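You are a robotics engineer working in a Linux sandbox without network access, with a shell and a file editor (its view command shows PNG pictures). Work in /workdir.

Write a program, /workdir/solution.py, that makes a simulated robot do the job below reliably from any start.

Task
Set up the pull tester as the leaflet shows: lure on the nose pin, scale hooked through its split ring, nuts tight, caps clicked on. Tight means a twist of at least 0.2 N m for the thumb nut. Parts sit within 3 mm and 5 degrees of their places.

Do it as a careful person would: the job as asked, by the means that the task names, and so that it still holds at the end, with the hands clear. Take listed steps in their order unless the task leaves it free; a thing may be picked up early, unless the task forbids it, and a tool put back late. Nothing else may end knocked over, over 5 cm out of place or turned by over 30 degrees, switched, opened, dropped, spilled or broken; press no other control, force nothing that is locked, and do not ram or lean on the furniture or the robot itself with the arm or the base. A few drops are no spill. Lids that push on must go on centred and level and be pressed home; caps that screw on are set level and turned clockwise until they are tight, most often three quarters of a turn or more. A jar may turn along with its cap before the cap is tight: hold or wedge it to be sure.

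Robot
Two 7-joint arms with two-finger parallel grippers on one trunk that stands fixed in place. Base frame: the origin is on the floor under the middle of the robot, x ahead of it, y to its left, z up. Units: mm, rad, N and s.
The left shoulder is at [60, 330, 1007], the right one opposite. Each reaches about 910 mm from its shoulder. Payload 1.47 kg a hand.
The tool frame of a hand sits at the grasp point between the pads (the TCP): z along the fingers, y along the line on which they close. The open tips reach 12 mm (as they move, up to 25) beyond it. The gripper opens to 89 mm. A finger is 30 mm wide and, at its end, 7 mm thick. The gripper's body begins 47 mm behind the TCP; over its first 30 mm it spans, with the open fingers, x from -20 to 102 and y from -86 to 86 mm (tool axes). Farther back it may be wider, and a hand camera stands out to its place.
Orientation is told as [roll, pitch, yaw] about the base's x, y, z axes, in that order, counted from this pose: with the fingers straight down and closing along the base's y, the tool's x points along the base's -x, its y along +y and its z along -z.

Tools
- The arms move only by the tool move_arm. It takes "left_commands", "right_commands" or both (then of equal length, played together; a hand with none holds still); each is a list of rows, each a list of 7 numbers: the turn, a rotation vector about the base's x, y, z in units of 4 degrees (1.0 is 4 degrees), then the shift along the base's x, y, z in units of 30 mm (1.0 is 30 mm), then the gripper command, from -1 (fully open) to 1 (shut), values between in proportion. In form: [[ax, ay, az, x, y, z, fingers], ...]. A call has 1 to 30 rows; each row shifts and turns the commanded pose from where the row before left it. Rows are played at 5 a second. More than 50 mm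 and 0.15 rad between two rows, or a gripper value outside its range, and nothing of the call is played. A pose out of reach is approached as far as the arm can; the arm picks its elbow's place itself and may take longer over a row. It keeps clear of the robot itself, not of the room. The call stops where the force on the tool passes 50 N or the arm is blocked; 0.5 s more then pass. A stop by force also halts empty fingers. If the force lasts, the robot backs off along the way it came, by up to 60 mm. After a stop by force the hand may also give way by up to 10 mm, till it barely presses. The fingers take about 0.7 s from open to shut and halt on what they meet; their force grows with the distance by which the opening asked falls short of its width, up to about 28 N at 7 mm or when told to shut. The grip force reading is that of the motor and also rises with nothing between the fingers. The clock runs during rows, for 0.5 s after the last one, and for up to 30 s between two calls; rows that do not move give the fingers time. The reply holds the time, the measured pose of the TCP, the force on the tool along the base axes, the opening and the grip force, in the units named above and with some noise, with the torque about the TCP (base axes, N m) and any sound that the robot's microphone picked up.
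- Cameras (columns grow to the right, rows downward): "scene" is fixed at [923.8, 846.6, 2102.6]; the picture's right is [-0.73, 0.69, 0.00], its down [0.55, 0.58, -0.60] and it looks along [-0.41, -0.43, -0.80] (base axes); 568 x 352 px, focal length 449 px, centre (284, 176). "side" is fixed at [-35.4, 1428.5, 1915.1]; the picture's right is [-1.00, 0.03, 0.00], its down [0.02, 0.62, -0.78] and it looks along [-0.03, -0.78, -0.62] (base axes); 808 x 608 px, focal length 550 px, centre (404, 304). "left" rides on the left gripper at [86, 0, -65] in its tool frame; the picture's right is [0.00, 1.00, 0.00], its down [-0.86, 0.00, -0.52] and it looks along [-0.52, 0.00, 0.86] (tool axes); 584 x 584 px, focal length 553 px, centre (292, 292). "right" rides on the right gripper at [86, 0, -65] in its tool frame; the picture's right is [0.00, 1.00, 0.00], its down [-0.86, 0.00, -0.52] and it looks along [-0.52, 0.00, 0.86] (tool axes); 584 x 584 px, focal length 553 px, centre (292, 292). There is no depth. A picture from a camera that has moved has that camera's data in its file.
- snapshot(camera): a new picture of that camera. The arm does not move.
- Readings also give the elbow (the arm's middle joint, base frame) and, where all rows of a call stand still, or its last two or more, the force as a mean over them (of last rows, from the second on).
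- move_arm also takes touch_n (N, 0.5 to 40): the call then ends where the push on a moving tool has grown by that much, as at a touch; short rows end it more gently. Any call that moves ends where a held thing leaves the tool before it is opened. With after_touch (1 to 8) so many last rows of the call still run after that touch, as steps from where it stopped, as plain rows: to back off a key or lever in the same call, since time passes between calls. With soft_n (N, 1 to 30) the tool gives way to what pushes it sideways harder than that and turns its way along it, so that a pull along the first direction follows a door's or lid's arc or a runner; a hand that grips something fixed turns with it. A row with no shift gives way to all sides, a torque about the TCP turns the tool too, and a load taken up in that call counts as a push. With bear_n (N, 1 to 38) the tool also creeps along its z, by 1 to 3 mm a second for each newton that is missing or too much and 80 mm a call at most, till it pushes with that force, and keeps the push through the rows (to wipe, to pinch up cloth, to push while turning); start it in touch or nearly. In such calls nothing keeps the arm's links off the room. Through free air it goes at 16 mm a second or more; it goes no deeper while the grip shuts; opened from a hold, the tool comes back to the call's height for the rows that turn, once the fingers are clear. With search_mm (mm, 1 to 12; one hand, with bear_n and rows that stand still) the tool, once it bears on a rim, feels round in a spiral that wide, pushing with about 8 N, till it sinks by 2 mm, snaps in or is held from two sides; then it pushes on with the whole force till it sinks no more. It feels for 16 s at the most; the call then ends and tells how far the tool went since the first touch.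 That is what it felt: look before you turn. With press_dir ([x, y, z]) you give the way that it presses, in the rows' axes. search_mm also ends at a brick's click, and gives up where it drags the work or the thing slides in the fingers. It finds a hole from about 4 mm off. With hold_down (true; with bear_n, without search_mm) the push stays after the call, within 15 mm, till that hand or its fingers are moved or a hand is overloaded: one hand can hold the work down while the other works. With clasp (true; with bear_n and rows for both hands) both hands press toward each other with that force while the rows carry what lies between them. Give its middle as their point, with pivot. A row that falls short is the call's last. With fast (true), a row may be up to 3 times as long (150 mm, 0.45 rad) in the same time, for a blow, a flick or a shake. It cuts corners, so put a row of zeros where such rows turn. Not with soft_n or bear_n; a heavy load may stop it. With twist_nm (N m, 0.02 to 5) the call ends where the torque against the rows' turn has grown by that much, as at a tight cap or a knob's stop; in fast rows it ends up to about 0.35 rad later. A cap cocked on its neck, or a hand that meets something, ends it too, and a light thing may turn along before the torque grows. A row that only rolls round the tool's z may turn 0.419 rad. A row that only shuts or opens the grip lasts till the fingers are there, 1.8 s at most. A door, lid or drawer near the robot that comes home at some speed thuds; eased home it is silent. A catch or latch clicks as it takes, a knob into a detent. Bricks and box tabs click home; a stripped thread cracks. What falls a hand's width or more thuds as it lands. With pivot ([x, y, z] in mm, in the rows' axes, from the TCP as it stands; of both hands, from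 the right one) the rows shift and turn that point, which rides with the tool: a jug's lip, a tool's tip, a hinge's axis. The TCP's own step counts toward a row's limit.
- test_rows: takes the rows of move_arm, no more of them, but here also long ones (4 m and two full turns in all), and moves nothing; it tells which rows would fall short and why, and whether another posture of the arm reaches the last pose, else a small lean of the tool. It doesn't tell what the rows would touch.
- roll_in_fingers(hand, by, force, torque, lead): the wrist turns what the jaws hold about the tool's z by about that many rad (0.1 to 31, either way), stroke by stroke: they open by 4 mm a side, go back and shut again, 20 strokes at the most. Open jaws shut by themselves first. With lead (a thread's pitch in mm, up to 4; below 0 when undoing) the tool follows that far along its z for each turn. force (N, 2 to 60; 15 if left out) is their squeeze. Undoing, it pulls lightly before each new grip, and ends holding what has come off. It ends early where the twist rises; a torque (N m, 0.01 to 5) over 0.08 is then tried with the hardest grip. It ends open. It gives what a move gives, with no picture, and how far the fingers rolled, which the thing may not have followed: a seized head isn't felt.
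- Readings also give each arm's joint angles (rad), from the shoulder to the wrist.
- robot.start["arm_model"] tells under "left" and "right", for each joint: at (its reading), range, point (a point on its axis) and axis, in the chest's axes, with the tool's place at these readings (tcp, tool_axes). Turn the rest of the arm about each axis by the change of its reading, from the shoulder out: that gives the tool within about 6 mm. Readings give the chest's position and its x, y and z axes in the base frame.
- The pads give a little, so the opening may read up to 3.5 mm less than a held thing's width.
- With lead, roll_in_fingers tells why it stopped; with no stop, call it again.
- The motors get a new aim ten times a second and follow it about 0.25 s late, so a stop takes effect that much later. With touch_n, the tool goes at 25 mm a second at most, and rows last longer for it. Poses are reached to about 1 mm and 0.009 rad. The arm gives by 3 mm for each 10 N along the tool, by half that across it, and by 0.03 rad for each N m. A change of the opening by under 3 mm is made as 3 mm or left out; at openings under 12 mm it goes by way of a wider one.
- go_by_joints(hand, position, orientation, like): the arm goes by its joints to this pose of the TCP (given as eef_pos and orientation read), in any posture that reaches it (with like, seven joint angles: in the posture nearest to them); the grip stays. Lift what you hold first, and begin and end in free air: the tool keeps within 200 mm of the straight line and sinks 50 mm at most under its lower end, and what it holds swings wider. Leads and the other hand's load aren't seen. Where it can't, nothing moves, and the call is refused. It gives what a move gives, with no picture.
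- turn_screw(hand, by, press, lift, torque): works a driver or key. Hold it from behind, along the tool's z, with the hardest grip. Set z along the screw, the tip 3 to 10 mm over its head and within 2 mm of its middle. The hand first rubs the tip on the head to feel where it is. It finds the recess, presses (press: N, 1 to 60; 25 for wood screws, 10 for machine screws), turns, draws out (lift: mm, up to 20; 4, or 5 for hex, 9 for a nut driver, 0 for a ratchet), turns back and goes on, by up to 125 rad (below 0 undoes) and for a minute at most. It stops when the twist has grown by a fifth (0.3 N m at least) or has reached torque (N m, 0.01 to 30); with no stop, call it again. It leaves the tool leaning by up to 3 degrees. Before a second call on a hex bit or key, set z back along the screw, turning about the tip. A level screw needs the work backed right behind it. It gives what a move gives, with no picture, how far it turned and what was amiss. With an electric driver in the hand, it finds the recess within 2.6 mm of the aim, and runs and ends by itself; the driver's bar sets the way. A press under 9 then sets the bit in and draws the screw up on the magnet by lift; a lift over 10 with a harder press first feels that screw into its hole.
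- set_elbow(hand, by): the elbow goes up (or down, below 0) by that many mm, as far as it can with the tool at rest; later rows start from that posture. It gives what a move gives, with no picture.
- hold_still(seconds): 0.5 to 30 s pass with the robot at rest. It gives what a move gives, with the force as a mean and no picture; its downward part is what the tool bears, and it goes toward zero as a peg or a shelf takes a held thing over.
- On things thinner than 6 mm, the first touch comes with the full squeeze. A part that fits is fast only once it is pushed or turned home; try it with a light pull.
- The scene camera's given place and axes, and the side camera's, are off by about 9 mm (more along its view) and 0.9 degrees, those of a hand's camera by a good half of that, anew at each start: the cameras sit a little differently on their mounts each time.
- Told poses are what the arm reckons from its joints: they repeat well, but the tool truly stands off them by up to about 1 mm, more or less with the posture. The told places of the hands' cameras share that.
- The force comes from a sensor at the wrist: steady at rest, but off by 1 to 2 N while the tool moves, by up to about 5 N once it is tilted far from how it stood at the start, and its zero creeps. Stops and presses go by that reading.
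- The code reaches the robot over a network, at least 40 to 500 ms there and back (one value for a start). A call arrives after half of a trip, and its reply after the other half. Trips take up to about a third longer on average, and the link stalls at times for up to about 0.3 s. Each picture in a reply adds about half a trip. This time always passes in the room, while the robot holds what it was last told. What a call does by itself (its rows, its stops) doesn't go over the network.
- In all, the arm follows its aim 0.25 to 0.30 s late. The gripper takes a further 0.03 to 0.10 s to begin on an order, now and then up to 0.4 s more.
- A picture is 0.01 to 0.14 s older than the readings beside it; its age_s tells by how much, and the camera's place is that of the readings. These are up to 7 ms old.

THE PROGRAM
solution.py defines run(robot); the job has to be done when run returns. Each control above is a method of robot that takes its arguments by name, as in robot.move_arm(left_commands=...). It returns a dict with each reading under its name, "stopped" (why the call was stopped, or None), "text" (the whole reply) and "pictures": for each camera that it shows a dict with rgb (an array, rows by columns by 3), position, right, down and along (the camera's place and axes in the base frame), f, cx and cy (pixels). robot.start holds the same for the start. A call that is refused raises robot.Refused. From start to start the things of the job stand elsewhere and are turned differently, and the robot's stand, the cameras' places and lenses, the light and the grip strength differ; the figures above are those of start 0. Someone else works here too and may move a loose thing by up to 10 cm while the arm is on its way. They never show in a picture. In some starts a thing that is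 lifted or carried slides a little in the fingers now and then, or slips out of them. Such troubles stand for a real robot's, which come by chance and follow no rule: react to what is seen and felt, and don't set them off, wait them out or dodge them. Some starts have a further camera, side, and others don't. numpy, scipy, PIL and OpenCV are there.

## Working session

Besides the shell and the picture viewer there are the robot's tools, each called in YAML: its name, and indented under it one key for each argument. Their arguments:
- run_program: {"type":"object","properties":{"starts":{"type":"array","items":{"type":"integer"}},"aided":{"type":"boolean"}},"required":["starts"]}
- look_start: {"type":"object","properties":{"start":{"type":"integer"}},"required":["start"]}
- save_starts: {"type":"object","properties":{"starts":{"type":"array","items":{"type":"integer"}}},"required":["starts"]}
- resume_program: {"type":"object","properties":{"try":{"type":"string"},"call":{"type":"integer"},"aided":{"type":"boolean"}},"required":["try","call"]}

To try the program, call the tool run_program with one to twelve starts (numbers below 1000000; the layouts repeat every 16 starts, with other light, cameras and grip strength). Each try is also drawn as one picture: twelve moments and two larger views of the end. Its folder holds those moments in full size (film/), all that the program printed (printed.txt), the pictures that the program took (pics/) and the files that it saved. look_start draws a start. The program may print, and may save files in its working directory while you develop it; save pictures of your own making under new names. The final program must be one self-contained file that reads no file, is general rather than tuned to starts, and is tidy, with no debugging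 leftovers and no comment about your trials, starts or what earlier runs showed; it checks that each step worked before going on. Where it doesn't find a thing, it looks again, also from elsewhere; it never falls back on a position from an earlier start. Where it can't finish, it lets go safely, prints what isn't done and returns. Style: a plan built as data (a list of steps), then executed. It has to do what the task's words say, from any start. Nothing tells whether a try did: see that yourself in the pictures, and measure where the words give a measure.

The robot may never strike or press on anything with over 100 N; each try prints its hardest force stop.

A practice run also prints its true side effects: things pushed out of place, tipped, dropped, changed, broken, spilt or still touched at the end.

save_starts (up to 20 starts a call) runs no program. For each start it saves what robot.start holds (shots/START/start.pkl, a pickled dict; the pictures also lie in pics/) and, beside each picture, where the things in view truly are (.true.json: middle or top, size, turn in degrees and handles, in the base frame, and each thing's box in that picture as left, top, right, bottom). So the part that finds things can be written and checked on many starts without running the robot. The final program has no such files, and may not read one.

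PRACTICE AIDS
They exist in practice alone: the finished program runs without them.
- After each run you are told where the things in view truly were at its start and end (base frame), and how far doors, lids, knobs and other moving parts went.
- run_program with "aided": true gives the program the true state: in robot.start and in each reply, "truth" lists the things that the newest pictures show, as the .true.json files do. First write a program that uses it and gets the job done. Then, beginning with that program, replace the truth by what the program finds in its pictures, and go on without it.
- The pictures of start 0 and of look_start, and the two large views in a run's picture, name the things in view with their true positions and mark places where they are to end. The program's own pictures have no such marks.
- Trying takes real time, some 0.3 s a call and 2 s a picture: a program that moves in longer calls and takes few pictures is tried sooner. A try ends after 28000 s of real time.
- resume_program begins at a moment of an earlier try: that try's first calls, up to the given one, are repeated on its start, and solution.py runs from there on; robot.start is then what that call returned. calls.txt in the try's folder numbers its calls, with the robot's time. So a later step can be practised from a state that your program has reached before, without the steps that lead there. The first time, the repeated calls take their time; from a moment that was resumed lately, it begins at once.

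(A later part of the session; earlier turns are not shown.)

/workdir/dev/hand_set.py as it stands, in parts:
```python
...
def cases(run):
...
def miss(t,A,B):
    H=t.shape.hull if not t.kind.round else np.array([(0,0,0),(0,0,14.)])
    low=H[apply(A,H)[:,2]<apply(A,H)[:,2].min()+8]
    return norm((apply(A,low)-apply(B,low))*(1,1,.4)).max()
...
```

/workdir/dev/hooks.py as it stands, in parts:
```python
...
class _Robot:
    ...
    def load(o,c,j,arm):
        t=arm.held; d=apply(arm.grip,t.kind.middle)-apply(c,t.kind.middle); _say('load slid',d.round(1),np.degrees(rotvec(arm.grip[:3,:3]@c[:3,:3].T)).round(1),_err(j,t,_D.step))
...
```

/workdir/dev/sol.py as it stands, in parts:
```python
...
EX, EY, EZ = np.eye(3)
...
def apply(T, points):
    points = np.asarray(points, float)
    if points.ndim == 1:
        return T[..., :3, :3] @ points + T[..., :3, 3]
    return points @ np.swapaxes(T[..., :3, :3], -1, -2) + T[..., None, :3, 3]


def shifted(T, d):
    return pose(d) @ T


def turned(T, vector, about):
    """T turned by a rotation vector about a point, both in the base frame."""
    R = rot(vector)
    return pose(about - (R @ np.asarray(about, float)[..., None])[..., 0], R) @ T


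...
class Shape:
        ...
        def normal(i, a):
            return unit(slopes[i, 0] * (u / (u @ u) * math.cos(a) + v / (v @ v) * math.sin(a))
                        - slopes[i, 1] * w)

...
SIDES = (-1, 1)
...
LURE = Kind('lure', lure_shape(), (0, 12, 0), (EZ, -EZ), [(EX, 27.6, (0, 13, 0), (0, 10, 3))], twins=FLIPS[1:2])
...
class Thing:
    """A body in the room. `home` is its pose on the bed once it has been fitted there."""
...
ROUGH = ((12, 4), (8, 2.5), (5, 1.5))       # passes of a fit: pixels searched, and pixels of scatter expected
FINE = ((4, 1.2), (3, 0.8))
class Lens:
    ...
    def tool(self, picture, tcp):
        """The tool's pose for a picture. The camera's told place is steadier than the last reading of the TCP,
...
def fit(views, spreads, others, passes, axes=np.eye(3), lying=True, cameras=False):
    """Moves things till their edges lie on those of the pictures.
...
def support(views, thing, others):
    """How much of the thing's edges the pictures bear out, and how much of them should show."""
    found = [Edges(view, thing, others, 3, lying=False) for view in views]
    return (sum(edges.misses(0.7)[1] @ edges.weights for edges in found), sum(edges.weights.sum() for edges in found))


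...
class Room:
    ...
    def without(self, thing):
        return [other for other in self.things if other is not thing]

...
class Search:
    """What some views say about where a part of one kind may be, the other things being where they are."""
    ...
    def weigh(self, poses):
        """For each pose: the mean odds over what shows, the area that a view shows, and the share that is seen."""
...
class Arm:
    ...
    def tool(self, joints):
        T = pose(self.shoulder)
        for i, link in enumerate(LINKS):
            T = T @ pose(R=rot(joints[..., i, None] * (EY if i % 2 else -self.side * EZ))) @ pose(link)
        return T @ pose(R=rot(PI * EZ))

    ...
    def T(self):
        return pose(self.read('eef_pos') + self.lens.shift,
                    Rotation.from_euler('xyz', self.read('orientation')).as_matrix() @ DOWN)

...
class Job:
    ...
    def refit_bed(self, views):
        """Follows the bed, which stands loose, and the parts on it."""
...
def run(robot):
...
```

```bash
cd /workdir; cat dev/hand_set.py; echo ------; cat dev/rp.py; echo ------; cat dev/hooks.py; echo -----; cat dev/refit_set.py; echo ----; cat dev/mk.py; cat dev/x; cat dev/ed.py
```

```text
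from refit_set import *
def cases(run):
    r=Run(run); prev=None; grip=None
    for e in r.E:
        if e['what']=='confirm': grip=None; count=0
        if e['what']!='hand': continue
        j=r.job(e); v=r.view(e['views'][0]); t=j.room.things[e['thing']]
        if grip is None: grip=inv(v.tool)@t.T
        t.T=v.tool@grip; count+=1
        L=[x for x in v.truth if NAMES.get(x['name']) is t.kind]
        if not L or count>2: continue
        cc=bbc(t.kind); x=min(L,key=lambda x:norm(apply(t.T,cc)-x['centre']))
        tilt=np.degrees(np.arccos(np.clip(t.T[2,2],-1,1)))-x['tilt']
        if norm(apply(t.T,cc)-x['centre'])<2 and abs(tilt)<1.5: yield e['state']['n'],count,j,v,t
def miss(t,A,B):
    H=t.shape.hull if not t.kind.round else np.array([(0,0,0),(0,0,14.)])
    low=H[apply(A,H)[:,2]<apply(A,H)[:,2].min()+8]
    return norm((apply(A,low)-apply(B,low))*(1,1,.4)).max()
def one(run):
    out=[]; rng=np.random.default_rng(1)
    for n,count,j,v,t in cases(run):
        T0=t.T.copy(); j.refit_bed([v]); ax=v.tool[:3,:3]; pads=apply(v.tool,16*EZ)
        for k in range(4):
            x,z,a=rng.normal(size=3)*(2.5,2.5,.06)*(k>0)
            t.T=shifted(turned(T0,ax@(0,a,0),pads),ax@(x,0,z))
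            out.append((run[9:],n,count,t.kind.name,k,miss(t,T0,t.T),miss(t,T0,find_in_hand(v,t,j.room.without(t)))))
    return out
def main():
    with mp.Pool(2) as p: R=sum(p.map(one,['013_start%d'%i for i in (8,5,12,0,11)],1),[])
    for k in sorted({x[3] for x in R}):
        a=np.array([x[6] for x in R if x[3]==k and x[4]==0]); b=np.array([x[5:] for x in R if x[3]==k and x[4]])
        print('%-10s %2d still: med %.1f max %.1f | slid: before %.1f after med %.1f p80 %.1f max %.1f'%(k,len(a),np.median(a),a.max(),np.median(b[:,0]),*np.percentile(b[:,1],[50,80,100])))
    print([(x[0],x[1],x[3],round(x[6],1)) for x in R if x[4]==0 and x[6]>1.5])
------
"""offline replay helpers"""
from off import *
import sol,mk,glob
exec(open('/workdir/dev/hooks.py').read().split('def _event')[0])
class Run:
    def __init__(s,run,upto=10**9):
        if isinstance(run,int): run=os.path.basename(glob.glob('/workdir/runs/%03d_*'%run)[0])
        s.V={}; s.E=[]
        for e in mk.events(run):
            if e['what']=='view':
                s.V[e['n']]=e
                if e['n']>upto: break
            else: s.E.append(e)
        if 'tool' not in next(iter(s.V.values())):
            for k,l in zip(('left','right'),s.E[-1]['state']['lens']):
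                b=np.array(l[3]); W=[s.V[n] for n in sorted(s.V) if s.V[n]['arm']==k]
                R=np.array([np.stack([w['pic'][x] for x in('right','down','along')],1)@CAMERA[:3,:3].T for w in W])
                A=np.concatenate([R,np.tile(np.eye(3),(len(R),1,1))],2); x=np.linalg.lstsq(A[:len(b)].reshape(-1,6),b.ravel(),rcond=None)[0]
                for w,r,a in zip(W,R,A): u,_,vt=np.linalg.svd(r); w['tool']=pose(w['pic']['position']-r@CAMERA[:3,3]-a@x,u@vt)
    def ev(s,what,n,i=0): return [e for e in s.E if e['what']==what and e['state']['n']==n][i]
    def job(s,e):
        class R: Refused=KeyError; start={'chest position':np.array([0,0,1006.9])}
        j=Job(R); _restore(j,e['state']); _D.truth=e['truth']; s.j=j; return j
    def view(s,n,j=None):
        e=s.V[n]; j=j or s.j; rgb=cv2.imdecode(e['png'],1)
        v=View(dict(e['pic'],rgb=rgb),j.arms[e['arm']=='right'].lens,e['tool'],e['w']); v.rgb=rgb; v.n=n; v.truth=e['truth']; return v
    def load(s,what,n,i=0):
        e=s.ev(what,n,i); j=s.job(e); V=[s.view(k) for k in e.get('views',[])]
        return e,j,V,(j.room.things[e['thing']] if 'thing' in e else None)
cmp=_cmp; D=_D
def show(ims,f='/tmp/o.png',cols=3):
    while len(ims)%cols and len(ims)>cols: ims=ims+[ims[0]*0]
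    cv2.imwrite(f,np.vstack([np.hstack(ims[i:i+cols]) for i in range(0,len(ims),cols)]))
def recal(run,upto=10**9):
    """run with the current calibration; returns r, redo"""
    import t9
    r=Run(run,upto); f='/tmp/cal_%s.pkl'%run
    if not os.path.exists(f):
        j,_,_=t9.survey(r,False); pickle.dump(([a.lens for a in j.arms],j.room.table),open(f,'wb'))
    lens,table=pickle.load(open(f,'rb'))
    def redo(what,n,i=0):
        e=r.ev(what,n,i); j=r.job(e)
        for a,l in zip(j.arms,lens): a.lens=l
        j.room.bed.T[2,3]=table+24; j.room.board.T[2,3]=table+10; j.room.table=table
        V=[r.view(k) for k in e['views']]; j.refit_bed(V); D.truth=list({(t['name'],tuple(t['centre'])):t for v in V for t in v.truth}.values())
        return e,j,V,j.room.things[e['thing']]
    return r,redo
------


# ===== development hooks =====
import pickle as _pk, time as _tm, sys as _sys, os as _os, traceback as _tb
np.set_printoptions(precision=2, suppress=True, linewidth=200); cv2.setNumThreads(1)
_NAMES={'lure cradle':CRADLE,'striped pike lure':LURE,'clamp bridge':BRIDGE,'pull lever':LEVER,'brass spring scale':SCALE,'grooved guard post':POST,'amber guard':GUARD,'thumb nut':NUT,'pivot cap':PIVOT_CAP,'peg cap':PEG_CAP,'pull tester bed':BED,'tester board':BOARD,'pull tester leaflet':LEAFLET}
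_KINDS={k.name:k for k in _NAMES.values()}
class _D: log=None; n=0; t=0; truth=[]; job=None; views=[]; events=[]; depth=0; sb=0; failed=0; t0=_tm.time()
def _say(*a):
    _D.log.write('%d %.0fs %.0fc '%(_D.n,_D.t,_tm.process_time())+' '*_D.depth+' '.join(map(str,a))+'\n'); _D.log.flush()
def _cmp(th):
    h=th.shape.hull; c=apply(th.T,(h.max(0)+h.min(0))/2); L=[t for t in _D.truth if _NAMES.get(t['name']) is th.kind]
    tilt=np.degrees(np.arccos(np.clip(th.T[2,2],-1,1))); s='%s at %s tilt %.1f'%(th.kind.name,c.round(1),tilt)
    if not L: return s
    t=min(L,key=lambda t:norm(c-t['centre'])); ax=th.T[:3,1]; dy=(np.degrees(np.arctan2(-ax[1],-ax[0]))-t['yaw']+180)%360-180
    if len(th.kind.spins)==2: dy=(dy+90)%180-90
    if th.kind.round or t['tilt']>60: dy=0
    d=c-t['centre']; bad=norm(d)>2.2 or abs(tilt-t['tilt'])>4 or abs(dy)>3
    return s+' /%s err %s dyaw %.0f'%(t['tilt'],d.round(1),dy)+(' BAD' if bad else '')
class _Robot:
    def __init__(s,r): s.r=r; s.start=r.start; s.Refused=r.Refused
    def __getattr__(s,name):
        def f(**k):
            if _D.t>_MAXT+150 or _tm.time()-_D.t0>_MAXREAL: raise SystemError('dev: out of time')
            try: out=getattr(s.r,name)(**k)
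            except s.r.Refused as e: _say('REFUSED',name,e); raise
            _D.n+=1; _D.t=out.get('time',_D.t)
            if name=='snapshot':
                _D.truth=out.get('truth') or []; _D.pic=out['pictures'][k['camera']]
            else:
                h=k.get('hand') or ('left' if 'left_commands' in k else 'right'); opt={a:b for a,b in k.items() if a in('touch_n','bear_n','twist_nm')}
                extra=' / '.join(l for l in out['text'].split('\n') if not l.startswith(('left','right','chest','time')))
                _D.calls.write('%d %s %s %s n%d %s %s %s F%s M%s w%s %s %s\n'%(_D.n,_D.t,name[:2],h[0],len(k.get(h+'_commands',[])),opt or '',out[h+'_eef_pos'],out[h+'_orientation'],out[h+'_contact_force'],out[h+'_ft_torque'],out[h+'_gripper_width'],out[h+'_finger_force'],extra[:330])); _D.calls.flush()
                if 'bear_n' in k or any(w in extra.lower() for w in('click','thud','crack','sound','hear','micro')) or (out['stopped'] and not opt): _say('  >',extra[:260])
            return out
        return f
def _state(job):
    r=job.room
    return dict(n=_D.n,lens=[(a.lens.mount.copy(),a.lens.shift.copy(),a.lens.grey,(a.lens.matrix.copy(),a.lens.vector.copy()),a.opening) for a in job.arms],tight=set(job.finished),
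      things=r and [(t.kind.name,t.T.copy(),t.home) for t in r.things],bare=r and np.packbits(r.bare),table=r and r.table,
      parts={k:r.things.index(t) for k,t in job.parts.items() if t in r.things})
def _restore(job,s):
    for a,(m,sh,g,b,o) in zip(job.arms,s['lens']): a.lens.mount,a.lens.shift,a.lens.grey,a.opening=m.copy(),sh.copy(),g,o; a.lens.matrix,a.lens.vector=b if type(b) is tuple else (a.lens.matrix,a.lens.vector)
    th=[Thing(_KINDS[k],T.copy()) for k,T,_ in s['things']]
    for t,(_,_,h) in zip(th,s['things']): t.home=h
    job.room=r=Room(th[0],th[1]); r.things=th; r.table=s['table']; r.bare=np.unpackbits(s['bare'])[:r.bare.size].reshape(r.bare.shape)>0
    job.parts={k:th[i] for k,i in s['parts'].items()}; job.finished=set(s['tight'])
def _event(what,**k):
    _pk.dump(dict(what=what,state=_state(_D.job),truth=_D.truth,**k),_D.ev); _D.ev.flush()
def _wrap(cls,name,before=None,after=None):
    f=getattr(cls,name) if cls else globals()[name]
    def g(*a,**k):
        c=before(*a,**k) if before else None
        out=f(*a,**k)
        if after: after(out,c,*a,**k)
        return out
    setattr(cls,name,g) if cls else globals().__setitem__(name,g)
def _looked(v,c,arm):
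    v.n=_D.n; p=_D.pic
    _pk.dump(dict(what='view',n=_D.n,arm=arm.name,pic={k:x for k,x in p.items() if k!='rgb'},png=cv2.imencode('.png',np.ascontiguousarray(p['rgb']))[1],tool=v.told@inv(CAMERA),w=float(arm.read('gripper_width')),truth=_D.truth),_D.ev); _D.ev.flush()
def _lean(T): return np.degrees(np.arccos(np.clip(-T[2,2],-1,1)))*np.sign(T[2,0]+1e-6)
def _err(job,th,step):
    g=job.place(step,th.T); return 'off %s %s'%((th.middle-apply(g,th.kind.middle)).round(1),np.degrees(offset(g,th.T)[3:]).round(1))
def _install():
    _wrap(Arm,'look',after=_looked)
    _wrap(Job,'survey',after=lambda o,c,j:[_say('lens',[np.r_[a.lens.mount[:3],a.lens.mount[3:]*1e3,a.lens.shift].round(1) for a in j.arms],'bed',j.room.bed.T[:3,3],'missing',[k.name for k in j.missing()])])
    _wrap(Job,'gather',before=lambda j,v,*a:(j.missing() and _event('gather',views=[x.n for x in v],args=a),len(j.room.things))[1],after=lambda o,c,j,*a:[_say('found',t.kind.name,t.middle.round(),'tilt %.0f %.1f/%.2f'%(np.degrees(np.arccos(np.clip(t.T[2,2],-1,1))),t.odds,t.borne)) for t in j.room.things[c:]])
    def step0(j,s): _D.step=s; _event('step',step=s.name); _say('=====',s.name)
    _wrap(Job,'carry_out',before=step0)
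    _wrap(Job,'refit',before=lambda j,t,v,m,h:(_event('refit',thing=j.room.things.index(t),views=[x.n for x in v],args=(m,h)),t.middle)[1],after=lambda o,c,j,t,*a:_say('refit',_cmp(t),'moved %.1f'%norm(t.middle-c)) if o else _say('LOST',t.kind.name,c.round()))
    _wrap(Job,'refit_bed',before=lambda j,v:j.room.bed.T.copy(),after=lambda o,c,j,v:norm(offset(c,j.room.bed.T)*[1,1,1,0,0,150])>.6 and _say('bed moved',offset(c,j.room.bed.T)[[0,1,2,5]]*[1,1,1,57],'now',j.room.bed.T[:3,3]))
    _wrap(Job,'locate',after=lambda t,c,j,s:norm(t.middle-apply(j.place(s),t.kind.middle))<20 and _say('sits?',_err(j,t,s)))
    _wrap(None,'plan_carry',before=lambda a,t,*r:_event('plan',thing=_D.job.room.things.index(t),step=_D.step.name),after=lambda c,_,a,t,*r:_say('carry',c.arm.name,'w',c.width,'lean %.0f>%.0f'%(_lean(c.tool),_lean(c.end@c.grasp)),'tip',apply(c.grasp,fingertip(c.width)*EZ).round(1),'last' if c.last else 'via %s tilt %.0f'%(c.end[:3,3].round(),np.degrees(np.arccos(np.clip(c.end[2,2],-1,1))))))
    _wrap(Twister,'__init__',after=lambda _,c,o,*a:_say('strokes',o.arm.name,'lean %.0f'%_lean(o.grasp),'span %.0f'%np.degrees(o.span),'tip',apply(o.grasp,fingertip(25)*EZ).round(1)))
    _wrap(Twister,'stroke',after=lambda o,c,t,m:(o[1] or m>.3) and _say('stroke %.2f'%m,'%.2f'%o[0],o[1]))
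    _wrap(Twister,'test',after=lambda o,c,t:_say('test %.2f'%o))
    _wrap(None,'choose_push',after=lambda o,c,*a:_say('push',o[0].name,'lean %.0f'%_lean(o[1])))
    _wrap(None,'confirm',before=lambda t,v,r:(_event('confirm',thing=r.things.index(t),views=[x.n for x in t.views+[v]]),t.T.copy())[1],after=lambda o,c,t,*a:(not o or norm(t.T[:3,3]-c[:3,3])>.7) and _say('confirm',o,(t.T[:3,3]-c[:3,3]).round(1)))
    _wrap(None,'find_in_hand',before=lambda v,t,o:_event('hand',thing=_D.job.room.things.index(t),views=[v.n],step=_D.step.name))
    def load(o,c,j,arm):
        t=arm.held; d=apply(arm.grip,t.kind.middle)-apply(c,t.kind.middle); _say('load slid',d.round(1),np.degrees(rotvec(arm.grip[:3,:3]@c[:3,:3].T)).round(1),_err(j,t,_D.step))
    _wrap(Job,'check_load',before=lambda j,a:a.grip.copy(),after=load)
    init=Setback.__init__
    def sb(s,*a): _say('SETBACK',*a); _D.sb+=1; init(s,*a)
    Setback.__init__=sb
    loc=Job.locate
    def loc2(j,s):
        if _D.sb>=_MAXSB: raise Impasse('dev: too many setbacks')
        if _D.t>_MAXT: raise Impasse('dev: time')
        return loc(j,s)
    Job.locate=loc2
    co=Job.carry_out
    def co2(j,s):
        _D.sb=0
        try: co(j,s)
        except Impasse as e:
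            _say('FAILED',s.name,e); _D.failed+=1
            if _D.failed>=3 or s.name in('cradle','lever'): raise
    Job.carry_out=co2
_run=run
def run(robot):
    _D.log=open('mylog.txt','w'); _D.calls=open('mycalls.txt','w'); _D.ev=open('events.pkl','wb'); _install()
    init=Job.__init__
    def new(s,r):
        init(s,r); _D.job=s
        if _RESUME:
            st=_pk.loads(_RESUME); _restore(s,st); _D.n=st['n']; s.survey=lambda:None
            del PLAN[:[x.name for x in PLAN].index(st['step'])]
    Job.__init__=new
    _say('cwd',_os.getcwd(),robot.start['left_eef_pos'])
    skip=_SKIP.get(round(float(robot.start['left_eef_pos'][0]),1),_SKIP.get(0,()))
    PLAN[:]=[x for x in PLAN if x.name not in skip]
    try: _run(_Robot(robot))
    except Exception: _say(_tb.format_exc()); raise
    _say('END')
_RESUME=None; _MAXSB=3; _MAXT=1500; _MAXREAL=2400; _SKIP={}
-----
from rp import *
import multiprocessing as mp
def load(r,run,e):
    j=r.job(e); f='/tmp/cal_%s.pkl'%run
    if os.path.exists(f) and run.startswith('013'):
        lens,table=pickle.load(open(f,'rb'))
        for a,l in zip(j.arms,lens): a.lens=l
        dz=table-j.room.table
        for t in j.room.things: t.T[2,3]+=dz
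        j.room.table=table
    V=[r.view(n) for n in e['views']]
    D.truth=list({(t['name'],tuple(t['centre'])):t for v in V for t in v.truth}.values())
    return j,V
def one(run,kinds=None,verbose=False):
    r=Run(run); out=[]; last=None
    for e in r.E:
        if e['what']!='refit': continue
        first=e['state']['n']!=last; last=e['state']['n']
        if kinds and e['state']['things'][e['thing']][0] not in kinds: continue
        j,V=load(r,run,e); t=j.room.things[e['thing']]; m,h=e['args']
        there=[x for x in D.truth if NAMES.get(x['name']) is t.kind and np.abs(x['centre']-m)[:2].max()<h[0]]
        ok=j.refit(t,V,m,h); s=cmp(t) if ok else 'LOST '+t.kind.name+' '+str(m.round())
        bad=('BAD' in s) or (not ok and there)
        out.append((run,last,first,t.kind.name,bool(bad),s))
    return out
def main(runs,kinds=None,all=False):
    with mp.Pool(2) as p: R=sum(p.starmap(one,[(r,kinds) for r in runs],1),[])
    for run,n,first,k,bad,s in R:
        if bad or all: print(run[:3],run[9:],n,'*' if first else ' ',s)
    print(len(R),'cases',sum(x[4] for x in R if x[2]),'bad of the first',sum(x[4] for x in R if not x[2]),'bad of the others')
R13=['013_start%d'%i for i in (8,14,5,12,0,11)]
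----
"""mk.py [final | RUN STEP]: writes solution.py"""
import os,sys,pickle; sys.path.insert(0,'/workdir/dev'); import build
def events(run):
    f=open(f'/workdir/runs/{run}/events.pkl','rb')
    while True:
        try: yield pickle.load(f)
        except Exception: return
if __name__=='__main__':
    src=build.src
    if sys.argv[1:]!=['final']: src+=open('/workdir/dev/hooks.py').read()
    src+=os.environ.get('X','')+'\n' if os.environ.get('X') else ''
    if len(sys.argv)>2:
        e=[e for e in events(sys.argv[1]) if e['what']=='step' and e['step']==sys.argv[2]][0]; st=dict(e['state'],step=sys.argv[2])
        src+='_RESUME=%r\n'%pickle.dumps(st); print('resume at call',st['n'])
    open('/workdir/solution.py','w').write(src); compile(src,'solution.py','exec')
#!/bin/bash
# x [timeout] < script
cd /workdir/dev; f=$(mktemp /tmp/xXXXX.py); (echo "import sys; sys.path.insert(0,'/workdir/dev')"; echo "from rp import *"; cat) > $f; timeout ${1:-500} python3 $f; rm $f
def sub(f,a,b):
    f='/workdir/src/'+f+'.py'; s=open(f).read(); assert s.count(a)==1,(f,s.count(a),a); open(f,'w').write(s.replace(a,b))
def between(f,a,b,new):
    f='/workdir/src/'+f+'.py'; s=open(f).read(); assert s.count(a)==1,(f,s.count(a),a); i=s.index(a); j=s.index(b,i+1) if b else len(s); open(f,'w').write(s[:i]+new+s[j:])
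```

View /workdir/start0/pics/000_scene.png

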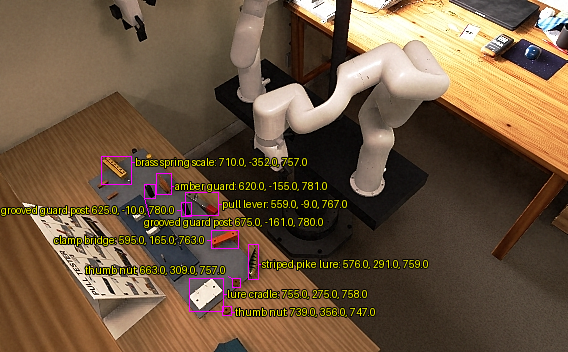

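```bash
cd /workdir; cat > dev/hs2.py <<'EOF'
from hand_set import *
def cands(v,t,others,room):
    axes,pads=v.tool[:3,:3],apply(v.tool,16*EZ)
    slides=[(0,0,0)]+[(x*i,z*i,turn*i) for x,z,turn in ((4,0,0),(0,4,0),(0,0,0.15)) for i in SIDES]
    free=0.05 if t.kind is LURE else 0.008
    S=Search(t.kind,[v],room,[])
    out=[]
    g=Thing(t.kind,t.T); fit([v],{g:[.5,.3,.5,free,.01,free]},others,ROUGH[2:]+FINE,axes,lying=False)
    b,d=support([v],g,others); o,a,_=S.weigh(g.T); out.append((g.T,b,d,o,a))
    for x,z,turn in slides:
        g=Thing(t.kind,shifted(turned(t.T,axes@(0,turn,0),pads),axes@(x,0,z)))
        fit([v],{g:[1.5,.4,1.5,free,.03,free]},others,ROUGH+FINE,axes,lying=False)
        b,d=support([v],g,others); o,a,_=S.weigh(g.T); out.append((g.T,b,d,o,a))
    return out
def one(run):
    out=[]; rng=np.random.default_rng(1)
    for n,count,j,v,t in cases(run):
        T0=t.T.copy(); j.refit_bed([v]); ax=v.tool[:3,:3]; pads=apply(v.tool,16*EZ)
        for k in range(4):
            x,z,a=rng.normal(size=3)*(2.5,2.5,.06)*(k>0)
            t.T=shifted(turned(T0,ax@(0,a,0),pads),ax@(x,0,z))
            C=cands(v,t,j.room.without(t),j.room)
            out.append((run[9:],n,count,t.kind.name,k,miss(t,T0,t.T),np.array([(miss(t,T0,c[0]),*c[1:]) for c in C])))
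    return out
if __name__=='__main__':
    with mp.Pool(2) as p: R=sum(p.map(one,['013_start%d'%i for i in (8,5,12,0,11)],1),[])
    pickle.dump(R,open('/tmp/hs2.pkl','wb'))
    for x in R:
        if x[4]==0:
            C=x[6]; s=C[:,1]-.2*C[:,2]; i=s[1:].argmax()+1
            print(x[:4],'H0',C[0].round(1),'best',C[i].round(1),'%.2f'%(s[i]/s[0]))
EOF
cd dev; time timeout 550 python3 hs2.py
```

```text
('8', 120, 1, 'cradle') H0 [   0.2  177.   262.4    1.7 3733. ] best [   0.2  176.9  262.4    1.7 3733.4] 1.00
('8', 124, 2, 'cradle') H0 [   0.3  164.8  245.9    1.6 3739.4] best [   0.3  164.5  245.9    1.6 3739.2] 1.00
('8', 209, 1, 'lever') H0 [  0.4  56.   81.    0.8 810.7] best [  0.5  56.   81.    0.8 811.2] 1.00
('8', 213, 2, 'lever') H0 [  0.7  54.1  76.    0.5 811.8] best [  1.2  54.7  77.    0.5 813.1] 1.01
('8', 263, 1, 'pivot cap') H0 [  0.8  52.5 107.    1.7 301.6] best [  0.7  64.3 115.    1.6 301.4] 1.33
('8', 353, 1, 'scale') H0 [   0.7   74.3   98.     1.3 1884.8] best [   1.9   89.   121.     1.3 2055.6] 1.19
('8', 386, 1, 'peg cap') H0 [  0.3  34.4  56.    0.8 289.7] best [  0.6  35.2  57.    0.8 290. ] 1.03
('8', 390, 2, 'peg cap') H0 [  0.2  36.2  57.    0.8 286.1] best [  0.3  36.9  58.    0.7 286.3] 1.02
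('8', 446, 1, 'post') H0 [  0.6  18.7  28.    2.  411.6] best [  2.2  20.2  30.    2.  409.1] 1.08
('8', 450, 2, 'post') H0 [  0.2   2.    5.    0.7 592. ] best [  4.   18.9  42.    1.  555.4] 10.97
('8', 561, 1, 'post') H0 [  0.3  81.7 166.8   2.  705.6] best [  0.3  81.1 166.8   2.  705. ] 0.99
('8', 593, 1, 'post') H0 [  1.1  84.1 154.6   0.9 314.7] best [  1.1  81.6 148.6   0.9 320.2] 0.98
('8', 597, 2, 'post') H0 [  1.1  84.4 154.6   0.5 312.9] best [  1.2  85.4 157.6   0.5 308.1] 1.01
('5', 74, 1, 'cradle') H0 [   0.4  154.3  229.4    1.6 3493.4] best [   0.4  154.2  229.4    1.6 3493.4] 1.00
('5', 78, 2, 'cradle') H0 [   0.5  112.7  188.9    1.5 3498.9] best [   0.5  112.8  188.9    1.5 3497. ] 1.00
('5', 107, 1, 'lure') H0 [   0.3   68.   119.     1.1 1139.5] best [   0.8   70.1  120.     1.2 1149.5] 1.04
('5', 111, 2, 'lure') H0 [   0.6   68.9  119.     1.2 1110. ] best [   1.5   71.9  118.     1.2 1107.4] 1.07
('5', 140, 1, 'lever') H0 [  0.2  51.2  73.   -0.2 587.2] best [  1.3  52.4  76.   -0.3 621.3] 1.02
('5', 144, 2, 'lever') H0 [  0.4  44.4  65.5   0.1 623.3] best [  0.7  44.4  65.5  -0.  624.3] 1.00
('5', 171, 1, 'pivot cap') H0 [  0.4  37.7  63.    2.  283.1] best [  0.4  37.9  63.    2.  282.8] 1.01
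('5', 175, 2, 'pivot cap') H0 [  0.2  29.5  63.    2.  283.6] best [  0.2  29.6  63.    2.  283.7] 1.00
('5', 217, 1, 'scale') H0 [   1.5  104.2  191.     1.6 1298.6] best [   4.3  114.8  179.     1.5 1167.5] 1.20
('5', 241, 1, 'scale') H0 [   0.3   89.7  150.     1.2 1869.4] best [   0.3   88.2  147.     1.2 1869.1] 0.99
('5', 245, 2, 'scale') H0 [   0.2   84.6  151.     1.2 1872. ] best [   0.2   86.   153.     1.2 1854.6] 1.02
('5', 275, 1, 'peg cap') H0 [  0.7  33.1  58.    0.3 290.5] best [  1.3  33.4  58.    0.3 291.1] 1.01
('5', 279, 2, 'peg cap') H0 [  0.5  35.3  58.    0.3 290.3] best [  0.4  36.4  60.    0.4 289.8] 1.03
('5', 394, 2, 'peg cap') H0 [  0.4  27.9  45.   -0.8 265.3] best [  0.9  29.4  47.   -0.9 265.2] 1.06
('5', 446, 1, 'post') H0 [  0.4  21.2  62.    2.  547.4] best [  1.7  16.9  53.    2.  476.3] 0.71
('5', 450, 2, 'post') H0 [  0.2   4.7  33.    1.8 547.8] best [  1.1  19.5  37.    1.9 547. ] -6.23
('5', 491, 1, 'post') H0 [  0.3  78.5 156.8   1.4 754.8] best [  0.3  77.5 153.8   1.4 754.7] 0.99
('5', 495, 2, 'post') H0 [  0.4  57.  132.8   0.7 774.2] best [  0.6  57.6 134.8   0.7 774.3] 1.01
('5', 524, 1, 'post') H0 [  0.3  39.2 121.3   1.8 559.3] best [  0.2  43.4 131.1   1.8 597.3] 1.15
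('5', 529, 2, 'post') H0 [  0.4  25.4 102.6   1.  568.9] best [  0.4  28.  103.9   1.2 600.9] 1.48
('12', 74, 1, 'cradle') H0 [   0.2  144.7  207.4    1.9 3589.1] best [   0.2  144.9  207.4    1.9 3592.1] 1.00
('12', 78, 2, 'cradle') H0 [   0.2  143.3  198.4    1.9 3595.2] best [   0.2  143.3  198.4    1.9 3595.9] 1.00
('12', 105, 1, 'lure') H0 [   0.4   88.7  132.     1.2 1006.8] best [   0.3   91.4  132.     1.2 1021.1] 1.04
('12', 109, 2, 'lure') H0 [  0.4  84.1 130.    1.3 997.2] best [   0.5   79.9  128.     1.3 1003.3] 0.94
('12', 138, 1, 'lever') H0 [   0.4  103.9  161.3    0.6 1430. ] best [   1.7  104.1  159.2    0.6 1428.5] 1.01
('12', 173, 1, 'pivot cap') H0 [  0.2  38.5  60.    1.8 273.9] best [  0.2  38.6  60.    1.8 273.7] 1.00
('12', 178, 2, 'pivot cap') H0 [  0.1  40.   62.    1.9 273.3] best [  0.1  42.4  66.    1.9 272.7] 1.06
('12', 258, 1, 'peg cap') H0 [  0.2  37.3  63.    1.  290.8] best [  0.3  37.5  63.    1.  291.7] 1.01
('12', 262, 2, 'peg cap') H0 [  0.2  37.9  61.    0.6 290.7] best [  0.1  38.   61.    0.7 290.6] 1.00
('12', 454, 1, 'post') H0 [  0.5  23.7  35.    2.  456.9] best [  0.8  33.7  62.    2.  455.9] 1.28
('12', 456, 2, 'post') H0 [  0.6  17.9  30.    2.  457.1] best [  3.6  34.6  72.    1.8 503.6] 1.71
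('12', 498, 1, 'post') H0 [  0.1  34.1  74.    1.8 508.8] best [  0.2  33.7  74.    1.8 508.2] 0.98
('12', 502, 2, 'post') H0 [  0.3  23.5  53.1   1.7 497. ] best [  0.5  23.8  54.1   1.7 498.4] 1.01
('12', 531, 1, 'post') H0 [  0.2  36.5  88.5   1.1 307.3] best [  1.5  47.5 114.2   1.1 330.2] 1.31
('12', 556, 1, 'post') H0 [  0.2  48.7  86.2   1.9 637. ] best [  0.3  41.4  70.3   1.9 635.6] 0.87
('12', 560, 2, 'post') H0 [  0.3  20.9  51.3   1.2 638.2] best [  0.2  34.1  80.2   1.3 639.4] 1.71
('12', 587, 1, 'guard') H0 [  0.6  72.1 101.    2.  198.3] best [  5.2  78.7 108.    1.5 176.4] 1.10
('12', 592, 2, 'guard') H0 [  0.4  69.6 101.    1.9 219.2] best [  2.3  74.   99.    1.8 224.2] 1.10
('0', 72, 1, 'cradle') H0 [   0.5  164.4  234.4    1.9 3867.9] best [   0.5  164.5  234.4    1.9 3867.6] 1.00
('0', 76, 2, 'cradle') H0 [   0.4  148.2  222.4    1.8 3833. ] best [   0.4  148.3  222.4    1.8 3830.8] 1.00
('0', 103, 1, 'lure') H0 [  0.8 108.3 188.    1.2 901.6] best [  1.1 108.1 188.    1.1 892.9] 1.00
('0', 107, 2, 'lure') H0 [  0.6  98.  182.    1.1 913.8] best [  1.5  97.6 182.    1.1 892.5] 0.99
('0', 136, 1, 'lever') H0 [  0.6  72.1 103.2   0.9 937.1] best [  0.5  73.6 107.2   0.9 936.1] 1.01
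('0', 141, 2, 'lever') H0 [  0.6  58.3  81.5   0.8 836.7] best [  3.4  61.4  97.2   0.7 791.9] 1.00
('0', 170, 1, 'pivot cap') H0 [  0.4  31.2  56.    1.9 290.2] best [  0.5  32.4  58.    1.9 297.4] 1.04
('0', 174, 2, 'pivot cap') H0 [  0.2  23.7  55.    1.9 290.3] best [  0.2  23.8  55.    1.9 290.3] 1.00
('0', 215, 1, 'scale') H0 [   0.9   71.9   96.     1.3 2891.4] best [   3.2   83.2  117.     1.4 3076.3] 1.13
('0', 219, 2, 'scale') H0 [   1.    75.7   95.     1.3 2893.7] best [   3.3   85.8  116.     1.4 3035.9] 1.10
('0', 246, 1, 'peg cap') H0 [  0.3  33.9  55.    1.2 287.4] best [  0.3  33.9  55.    1.2 287.3] 1.00
('0', 250, 2, 'peg cap') H0 [  0.1  32.8  55.    1.  285.2] best [  0.2  32.8  55.    1.  284.8] 1.00
('0', 293, 1, 'post') H0 [  0.1  23.2  50.2   1.9 549.5] best [  6.2  32.2  79.3   1.7 594.7] 1.24
('0', 298, 2, 'post') H0 [  0.2  19.7  46.1   1.3 564.9] best [  1.8  25.8  61.3   1.3 544.4] 1.30
('0', 337, 1, 'post') H0 [  0.3  23.3  58.2   2.  557.5] best [  6.   38.6  84.1   1.6 594.9] 1.87
('0', 342, 2, 'post') H0 [  0.2  14.6  41.2   1.5 545.9] best [  2.6  25.9  59.2   1.3 566.4] 2.22
('0', 381, 1, 'post') H0 [  0.5  64.7 122.2   2.  535.1] best [  0.6  65.5 123.2   2.  533.9] 1.01
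('0', 385, 2, 'post') H0 [  1.2  46.4 103.2   1.7 540.8] best [  3.2  46.6 101.2   1.5 558.1] 1.02
('0', 414, 1, 'post') H0 [  0.2  50.1 102.1   1.9 616.9] best [  0.2  50.2 102.1   1.9 616.2] 1.00
('0', 418, 2, 'post') H0 [  0.5  41.8  80.1   1.5 711.4] best [  0.9  42.   80.1   1.4 713.5] 1.00
('0', 451, 2, 'guard') H0 [   0.5   74.2  110.     1.1 1945. ] best [   0.5   73.7  110.     1.1 1945. ] 0.99
('11', 106, 1, 'lure') H0 [   0.5   85.9  124.     1.  1343.7] best [   1.1   87.6  126.     0.9 1374.3] 1.02
('11', 110, 2, 'lure') H0 [   0.5   87.5  124.     1.  1343.7] best [   1.3   88.8  127.     1.  1372.4] 1.01
('11', 140, 1, 'bridge') H0 [   0.3  111.4  150.     1.1 1734.1] best [   0.3  111.3  150.     1.1 1734. ] 1.00
('11', 144, 2, 'bridge') H0 [   0.3   96.9  135.     0.4 1734.4] best [   0.3   96.7  135.     0.4 1734.4] 1.00
('11', 171, 1, 'thumb nut') H0 [  0.3  50.3  77.    1.3 474.9] best [  0.4  50.9  78.    1.3 476.7] 1.01
('11', 175, 2, 'thumb nut') H0 [  0.2  49.8  78.    1.5 476.6] best [  0.5  49.5  78.    1.5 477.3] 0.99
('11', 267, 1, 'thumb nut') H0 [  0.3  54.2  79.    1.3 464.6] best [  0.3  54.1  79.    1.3 464.6] 1.00
('11', 271, 2, 'thumb nut') H0 [  0.5  54.   79.    1.2 464.4] best [  0.5  53.9  79.    1.2 464.3] 1.00
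real	0m55.241s
user	1m44.434s
sys	0m0.542s
```

```bash
cd /workdir; ./dev/x <<'EOF'
R=pickle.load(open('/tmp/hs2.pkl','rb'))
def ev(rule,name):
    print(name)
    for k in sorted({x[3] for x in R}):
        a=np.array([x[6][rule(x[6]),0] for x in R if x[3]==k and x[4]==0]); b=np.array([(x[5],x[6][rule(x[6]),0],x[6][:,0].min()) for x in R if x[3]==k and x[4]])
        print('  %-10s %2d still: med %.1f max %.1f | slid: before %.1f after med %.1f p80 %.1f max %.1f | oracle p80 %.1f'%(k,len(a),np.median(a),a.max(),np.median(b[:,0]),*np.percentile(b[:,1],[50,80,100]),np.percentile(b[:,2],80)))
def r1(C,m=.12,k=15):
    s=C[:,1]/(C[:,2]+k); s[0]+=m; return s.argmax()
def r2(C,m=.12,k=15,w=.1):
    s=C[:,1]/(C[:,2]+k)+w*C[:,3]; s[0]+=m; return s.argmax()
ev(lambda C:r1(C,.1,15),'r1 .1 15')
ev(lambda C:r2(C,.1,15,.2),'r2 .1 15 .2')
ev(lambda C:r2(C,.06,15,.3),'r2 .06 15 .3')
EOF
```

```text
r1 .1 15
  bridge      2 still: med 0.3 max 0.3 | slid: before 1.6 after med 0.3 p80 0.3 max 0.4 | oracle p80 0.3
  cradle      8 still: med 0.4 max 0.5 | slid: before 1.7 after med 0.4 p80 0.5 max 0.5 | oracle p80 0.4
  guard       3 still: med 0.5 max 0.6 | slid: before 4.5 after med 4.3 p80 6.1 max 7.8 | oracle p80 2.8
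  lever       7 still: med 0.4 max 0.7 | slid: before 2.4 after med 1.2 p80 1.6 max 2.6 | oracle p80 1.0
  lure        8 still: med 0.5 max 0.8 | slid: before 1.6 after med 0.7 p80 1.0 max 1.9 | oracle p80 0.9
  peg cap     9 still: med 0.3 max 0.7 | slid: before 1.8 after med 0.5 p80 0.8 max 2.2 | oracle p80 0.7
  pivot cap   7 still: med 0.2 max 0.8 | slid: before 1.9 after med 0.4 p80 0.7 max 2.4 | oracle p80 0.3
  post       26 still: med 0.4 max 4.0 | slid: before 2.7 after med 1.3 p80 2.9 max 7.2 | oracle p80 1.1
  scale       6 still: med 0.8 max 1.5 | slid: before 3.3 after med 0.9 p80 2.7 max 6.9 | oracle p80 1.4
  thumb nut   4 still: med 0.3 max 0.5 | slid: before 1.6 after med 0.5 p80 1.2 max 2.8 | oracle p80 0.5
r2 .1 15 .2
  bridge      2 still: med 0.3 max 0.3 | slid: before 1.6 after med 0.3 p80 0.3 max 0.4 | oracle p80 0.3
  cradle      8 still: med 0.4 max 0.5 | slid: before 1.7 after med 0.4 p80 0.5 max 0.5 | oracle p80 0.4
  guard       3 still: med 0.5 max 0.6 | slid: before 4.5 after med 4.3 p80 6.1 max 7.8 | oracle p80 2.8
  lever       7 still: med 0.4 max 0.7 | slid: before 2.4 after med 1.4 p80 2.2 max 3.6 | oracle p80 1.0
  lure        8 still: med 0.5 max 0.8 | slid: before 1.6 after med 0.7 p80 1.0 max 2.1 | oracle p80 0.9
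  peg cap     9 still: med 0.3 max 0.7 | slid: before 1.8 after med 0.5 p80 1.1 max 3.3 | oracle p80 0.7
  pivot cap   7 still: med 0.2 max 0.8 | slid: before 1.9 after med 0.4 p80 0.7 max 2.4 | oracle p80 0.3
  post       26 still: med 0.4 max 4.0 | slid: before 2.7 after med 1.6 p80 2.9 max 10.4 | oracle p80 1.1
  scale       6 still: med 0.8 max 1.5 | slid: before 3.3 after med 0.9 p80 2.7 max 6.9 | oracle p80 1.4
  thumb nut   4 still: med 0.3 max 0.5 | slid: before 1.6 after med 0.5 p80 1.0 max 2.8 | oracle p80 0.5
r2 .06 15 .3
  bridge      2 still: med 0.3 max 0.3 | slid: before 1.6 after med 0.3 p80 0.3 max 0.4 | oracle p80 0.3
  cradle      8 still: med 0.4 max 0.5 | slid: before 1.7 after med 0.4 p80 0.5 max 0.5 | oracle p80 0.4
  guard       3 still: med 0.5 max 0.6 | slid: before 4.5 after med 2.0 p80 4.4 max 14.1 | oracle p80 2.8
  lever       7 still: med 0.4 max 0.7 | slid: before 2.4 after med 1.2 p80 2.2 max 4.9 | oracle p80 1.0
  lure        8 still: med 0.5 max 0.8 | slid: before 1.6 after med 0.8 p80 1.3 max 2.1 | oracle p80 0.9
  peg cap     9 still: med 0.3 max 0.7 | slid: before 1.8 after med 0.5 p80 1.1 max 3.3 | oracle p80 0.7
  pivot cap   7 still: med 0.2 max 0.8 | slid: before 1.9 after med 0.3 p80 0.5 max 1.4 | oracle p80 0.3
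  post       26 still: med 0.5 max 4.5 | slid: before 2.7 after med 1.5 p80 2.6 max 10.4 | oracle p80 1.1
  scale       6 still: med 0.8 max 4.4 | slid: before 3.3 after med 1.2 p80 3.9 max 8.0 | oracle p80 1.4
  thumb nut   4 still: med 0.3 max 0.5 | slid: before 1.6 after med 0.5 p80 0.6 max 1.6 | oracle p80 0.5
```

```bash
cd /workdir/runs; for s in 0 12; do echo "--- $s"; sed -n '/===== guard/,$p' 013_start$s/mylog.txt | cut -c1-260; done; grep -n "===== guard" -A3 013_start{5,8,11,14}/mylog.txt | head; ls 013_start0; cat 013_start0/printed.txt | head -20
```

```text
--- 0
427 806s 165c ===== guard
433 814s 167c bed moved [ 2.03 -0.01  0.04 -0.63] now [756.71  -6.65 764.74]
433 814s 167c refit guard at [ 619.8 -154.9  780.3] tilt 0.2 /0 err [-0.2  0.1 -0.7] dyaw 0 moved 1.4
433 814s 168c carry left w 68.8 lean 20>20 tip [-10.4   0.   54.7] last
439 827s 169c confirm True [-0.2  0.7 -0.4]
447 840s 170c bed moved [-1.89  0.31 -0.02  0.59] now [754.83  -6.31 764.72]
447 840s 170c load slid [ 0.4 -0.1  0.1] [-0.1  0.2  0. ] off [ 2.5 -0.1 54. ] [ 0.2  0.2 -0.5]
451 847s 171c load slid [ 0.5 -0.1 -0.4] [-0.1  0.  -0.1] off [ 0.1  0.  -0.6] [ 0.1 -0.2 -0.1]
460 859s 173c refit guard at [719.4  16.4 809.1] tilt 0.1 /0 err [0.4 0.4 0.1] dyaw -0 moved 0.6
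460 859s 173c sits? off [ 0.5  1.  -0.6] [ 0.  -0.1 -0. ]
462 864s 173c END
--- 12
569 984s 194c ===== guard
575 994s 196c bed moved [ 0.62  0.27  0.03 -0.01] now [754.92 141.87 764.7 ]
575 994s 196c refit guard at [621.6  -5.7 781.4] tilt 0.1 /0 err [-0.4  0.3  0.4] dyaw -0 moved 1.5
575 994s 197c carry left w 3.7 lean -10>-10 tip [ 0.  -1.7 40.6] last
587 1014s 198c bed moved [-0.61 -0.84  0.01  0.01] now [754.29 141.04 764.71]
587 1014s 198c load slid [ 1.2  0.4 -3.2] [-0.1 -1.1 -0.5] off [ 0.6  2.3 56.5] [-1.2  0.1  0.6]
590 1035s 198c   > the left tool went since the first touch: [0.5, 0.5, -0.5]
592 1036s 199c load slid [ 0.7  0.1 -1.8] [-0.  -1.1 -0.2] off [ 1.9  0.1 50. ] [-1.7 -0.6 -1.1]
594 1037s 199c load slid [ 0.5  0.  -1. ] [-0.  -0.7 -0.1] off [ 0.8  1.5 51.5] [-1.8 -0.4  0.1]
597 1057s 200c   > the left tool went since the first touch: [0.2, 0.4, -0.3]
599 1058s 200c load slid [ 0.2  0.1 -0.4] [-0.1 -0.4 -0. ] off [ 0.1  1.  52.8] [-0.6 -0.6 -0.9]
601 1060s 201c load slid [ 0.1  0.  -0.3] [-0.  -0.1 -0.1] off [-0.5  1.2 53.2] [-0.5 -0.2 -0. ]
604 1080s 201c   > the left tool went since the first touch: [-0.1, 0.7, -0.3]
606 1080s 201c load slid [-0.  -0.1 -0.1] [ 0.1 -0.3  0.1] off [-0.9  0.8 53.3] [-0.1 -0.2 -0.3]
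608 1082s 202c load slid [ 0.  -0.  -0.1] [ 0.  -0.   0.1] off [-0.6  1.2 53.1] [-0.6 -0.1 -0.4]
611 1102s 202c   > the left tool went since the first touch: [0.0, 0.6, -0.5]
613 1102s 202c load slid [-0.1  0.   0.1] [ 0.  -0.1 -0. ] off [-0.9  0.9 53.1] [-0.1 -0.1 -0.4]
614 1104s 202c SETBACK the guard does not go into its place
619 1113s 203c load slid [-0.2  0.   0.5] [-0.   0.2 -0.1] off [ -96.9 -169.5   -9.1] [ 0.2 -0.3  1.1]
622 1118s 203c FAILED guard dev: time
624 1122s 204c END
013_start5/mylog.txt:172:531 1112s 201c ===== guard
013_start5/mylog.txt-173-531 1112s 201c FAILED guard dev: time
013_start5/mylog.txt-174-533 1117s 201c END
--
013_start14/mylog.txt:192:578 1138s 255c ===== guard
013_start14/mylog.txt-193-578 1138s 255c FAILED guard dev: time
013_start14/mylog.txt-194-581 1142s 256c END
calls.txt
events.pkl
film
film.png
mycalls.txt
mylog.txt
pics
printed.txt
solution.py
left post: the left post does not go into its place
left post: the left post does not go into its place
The pull tester is set up.
```

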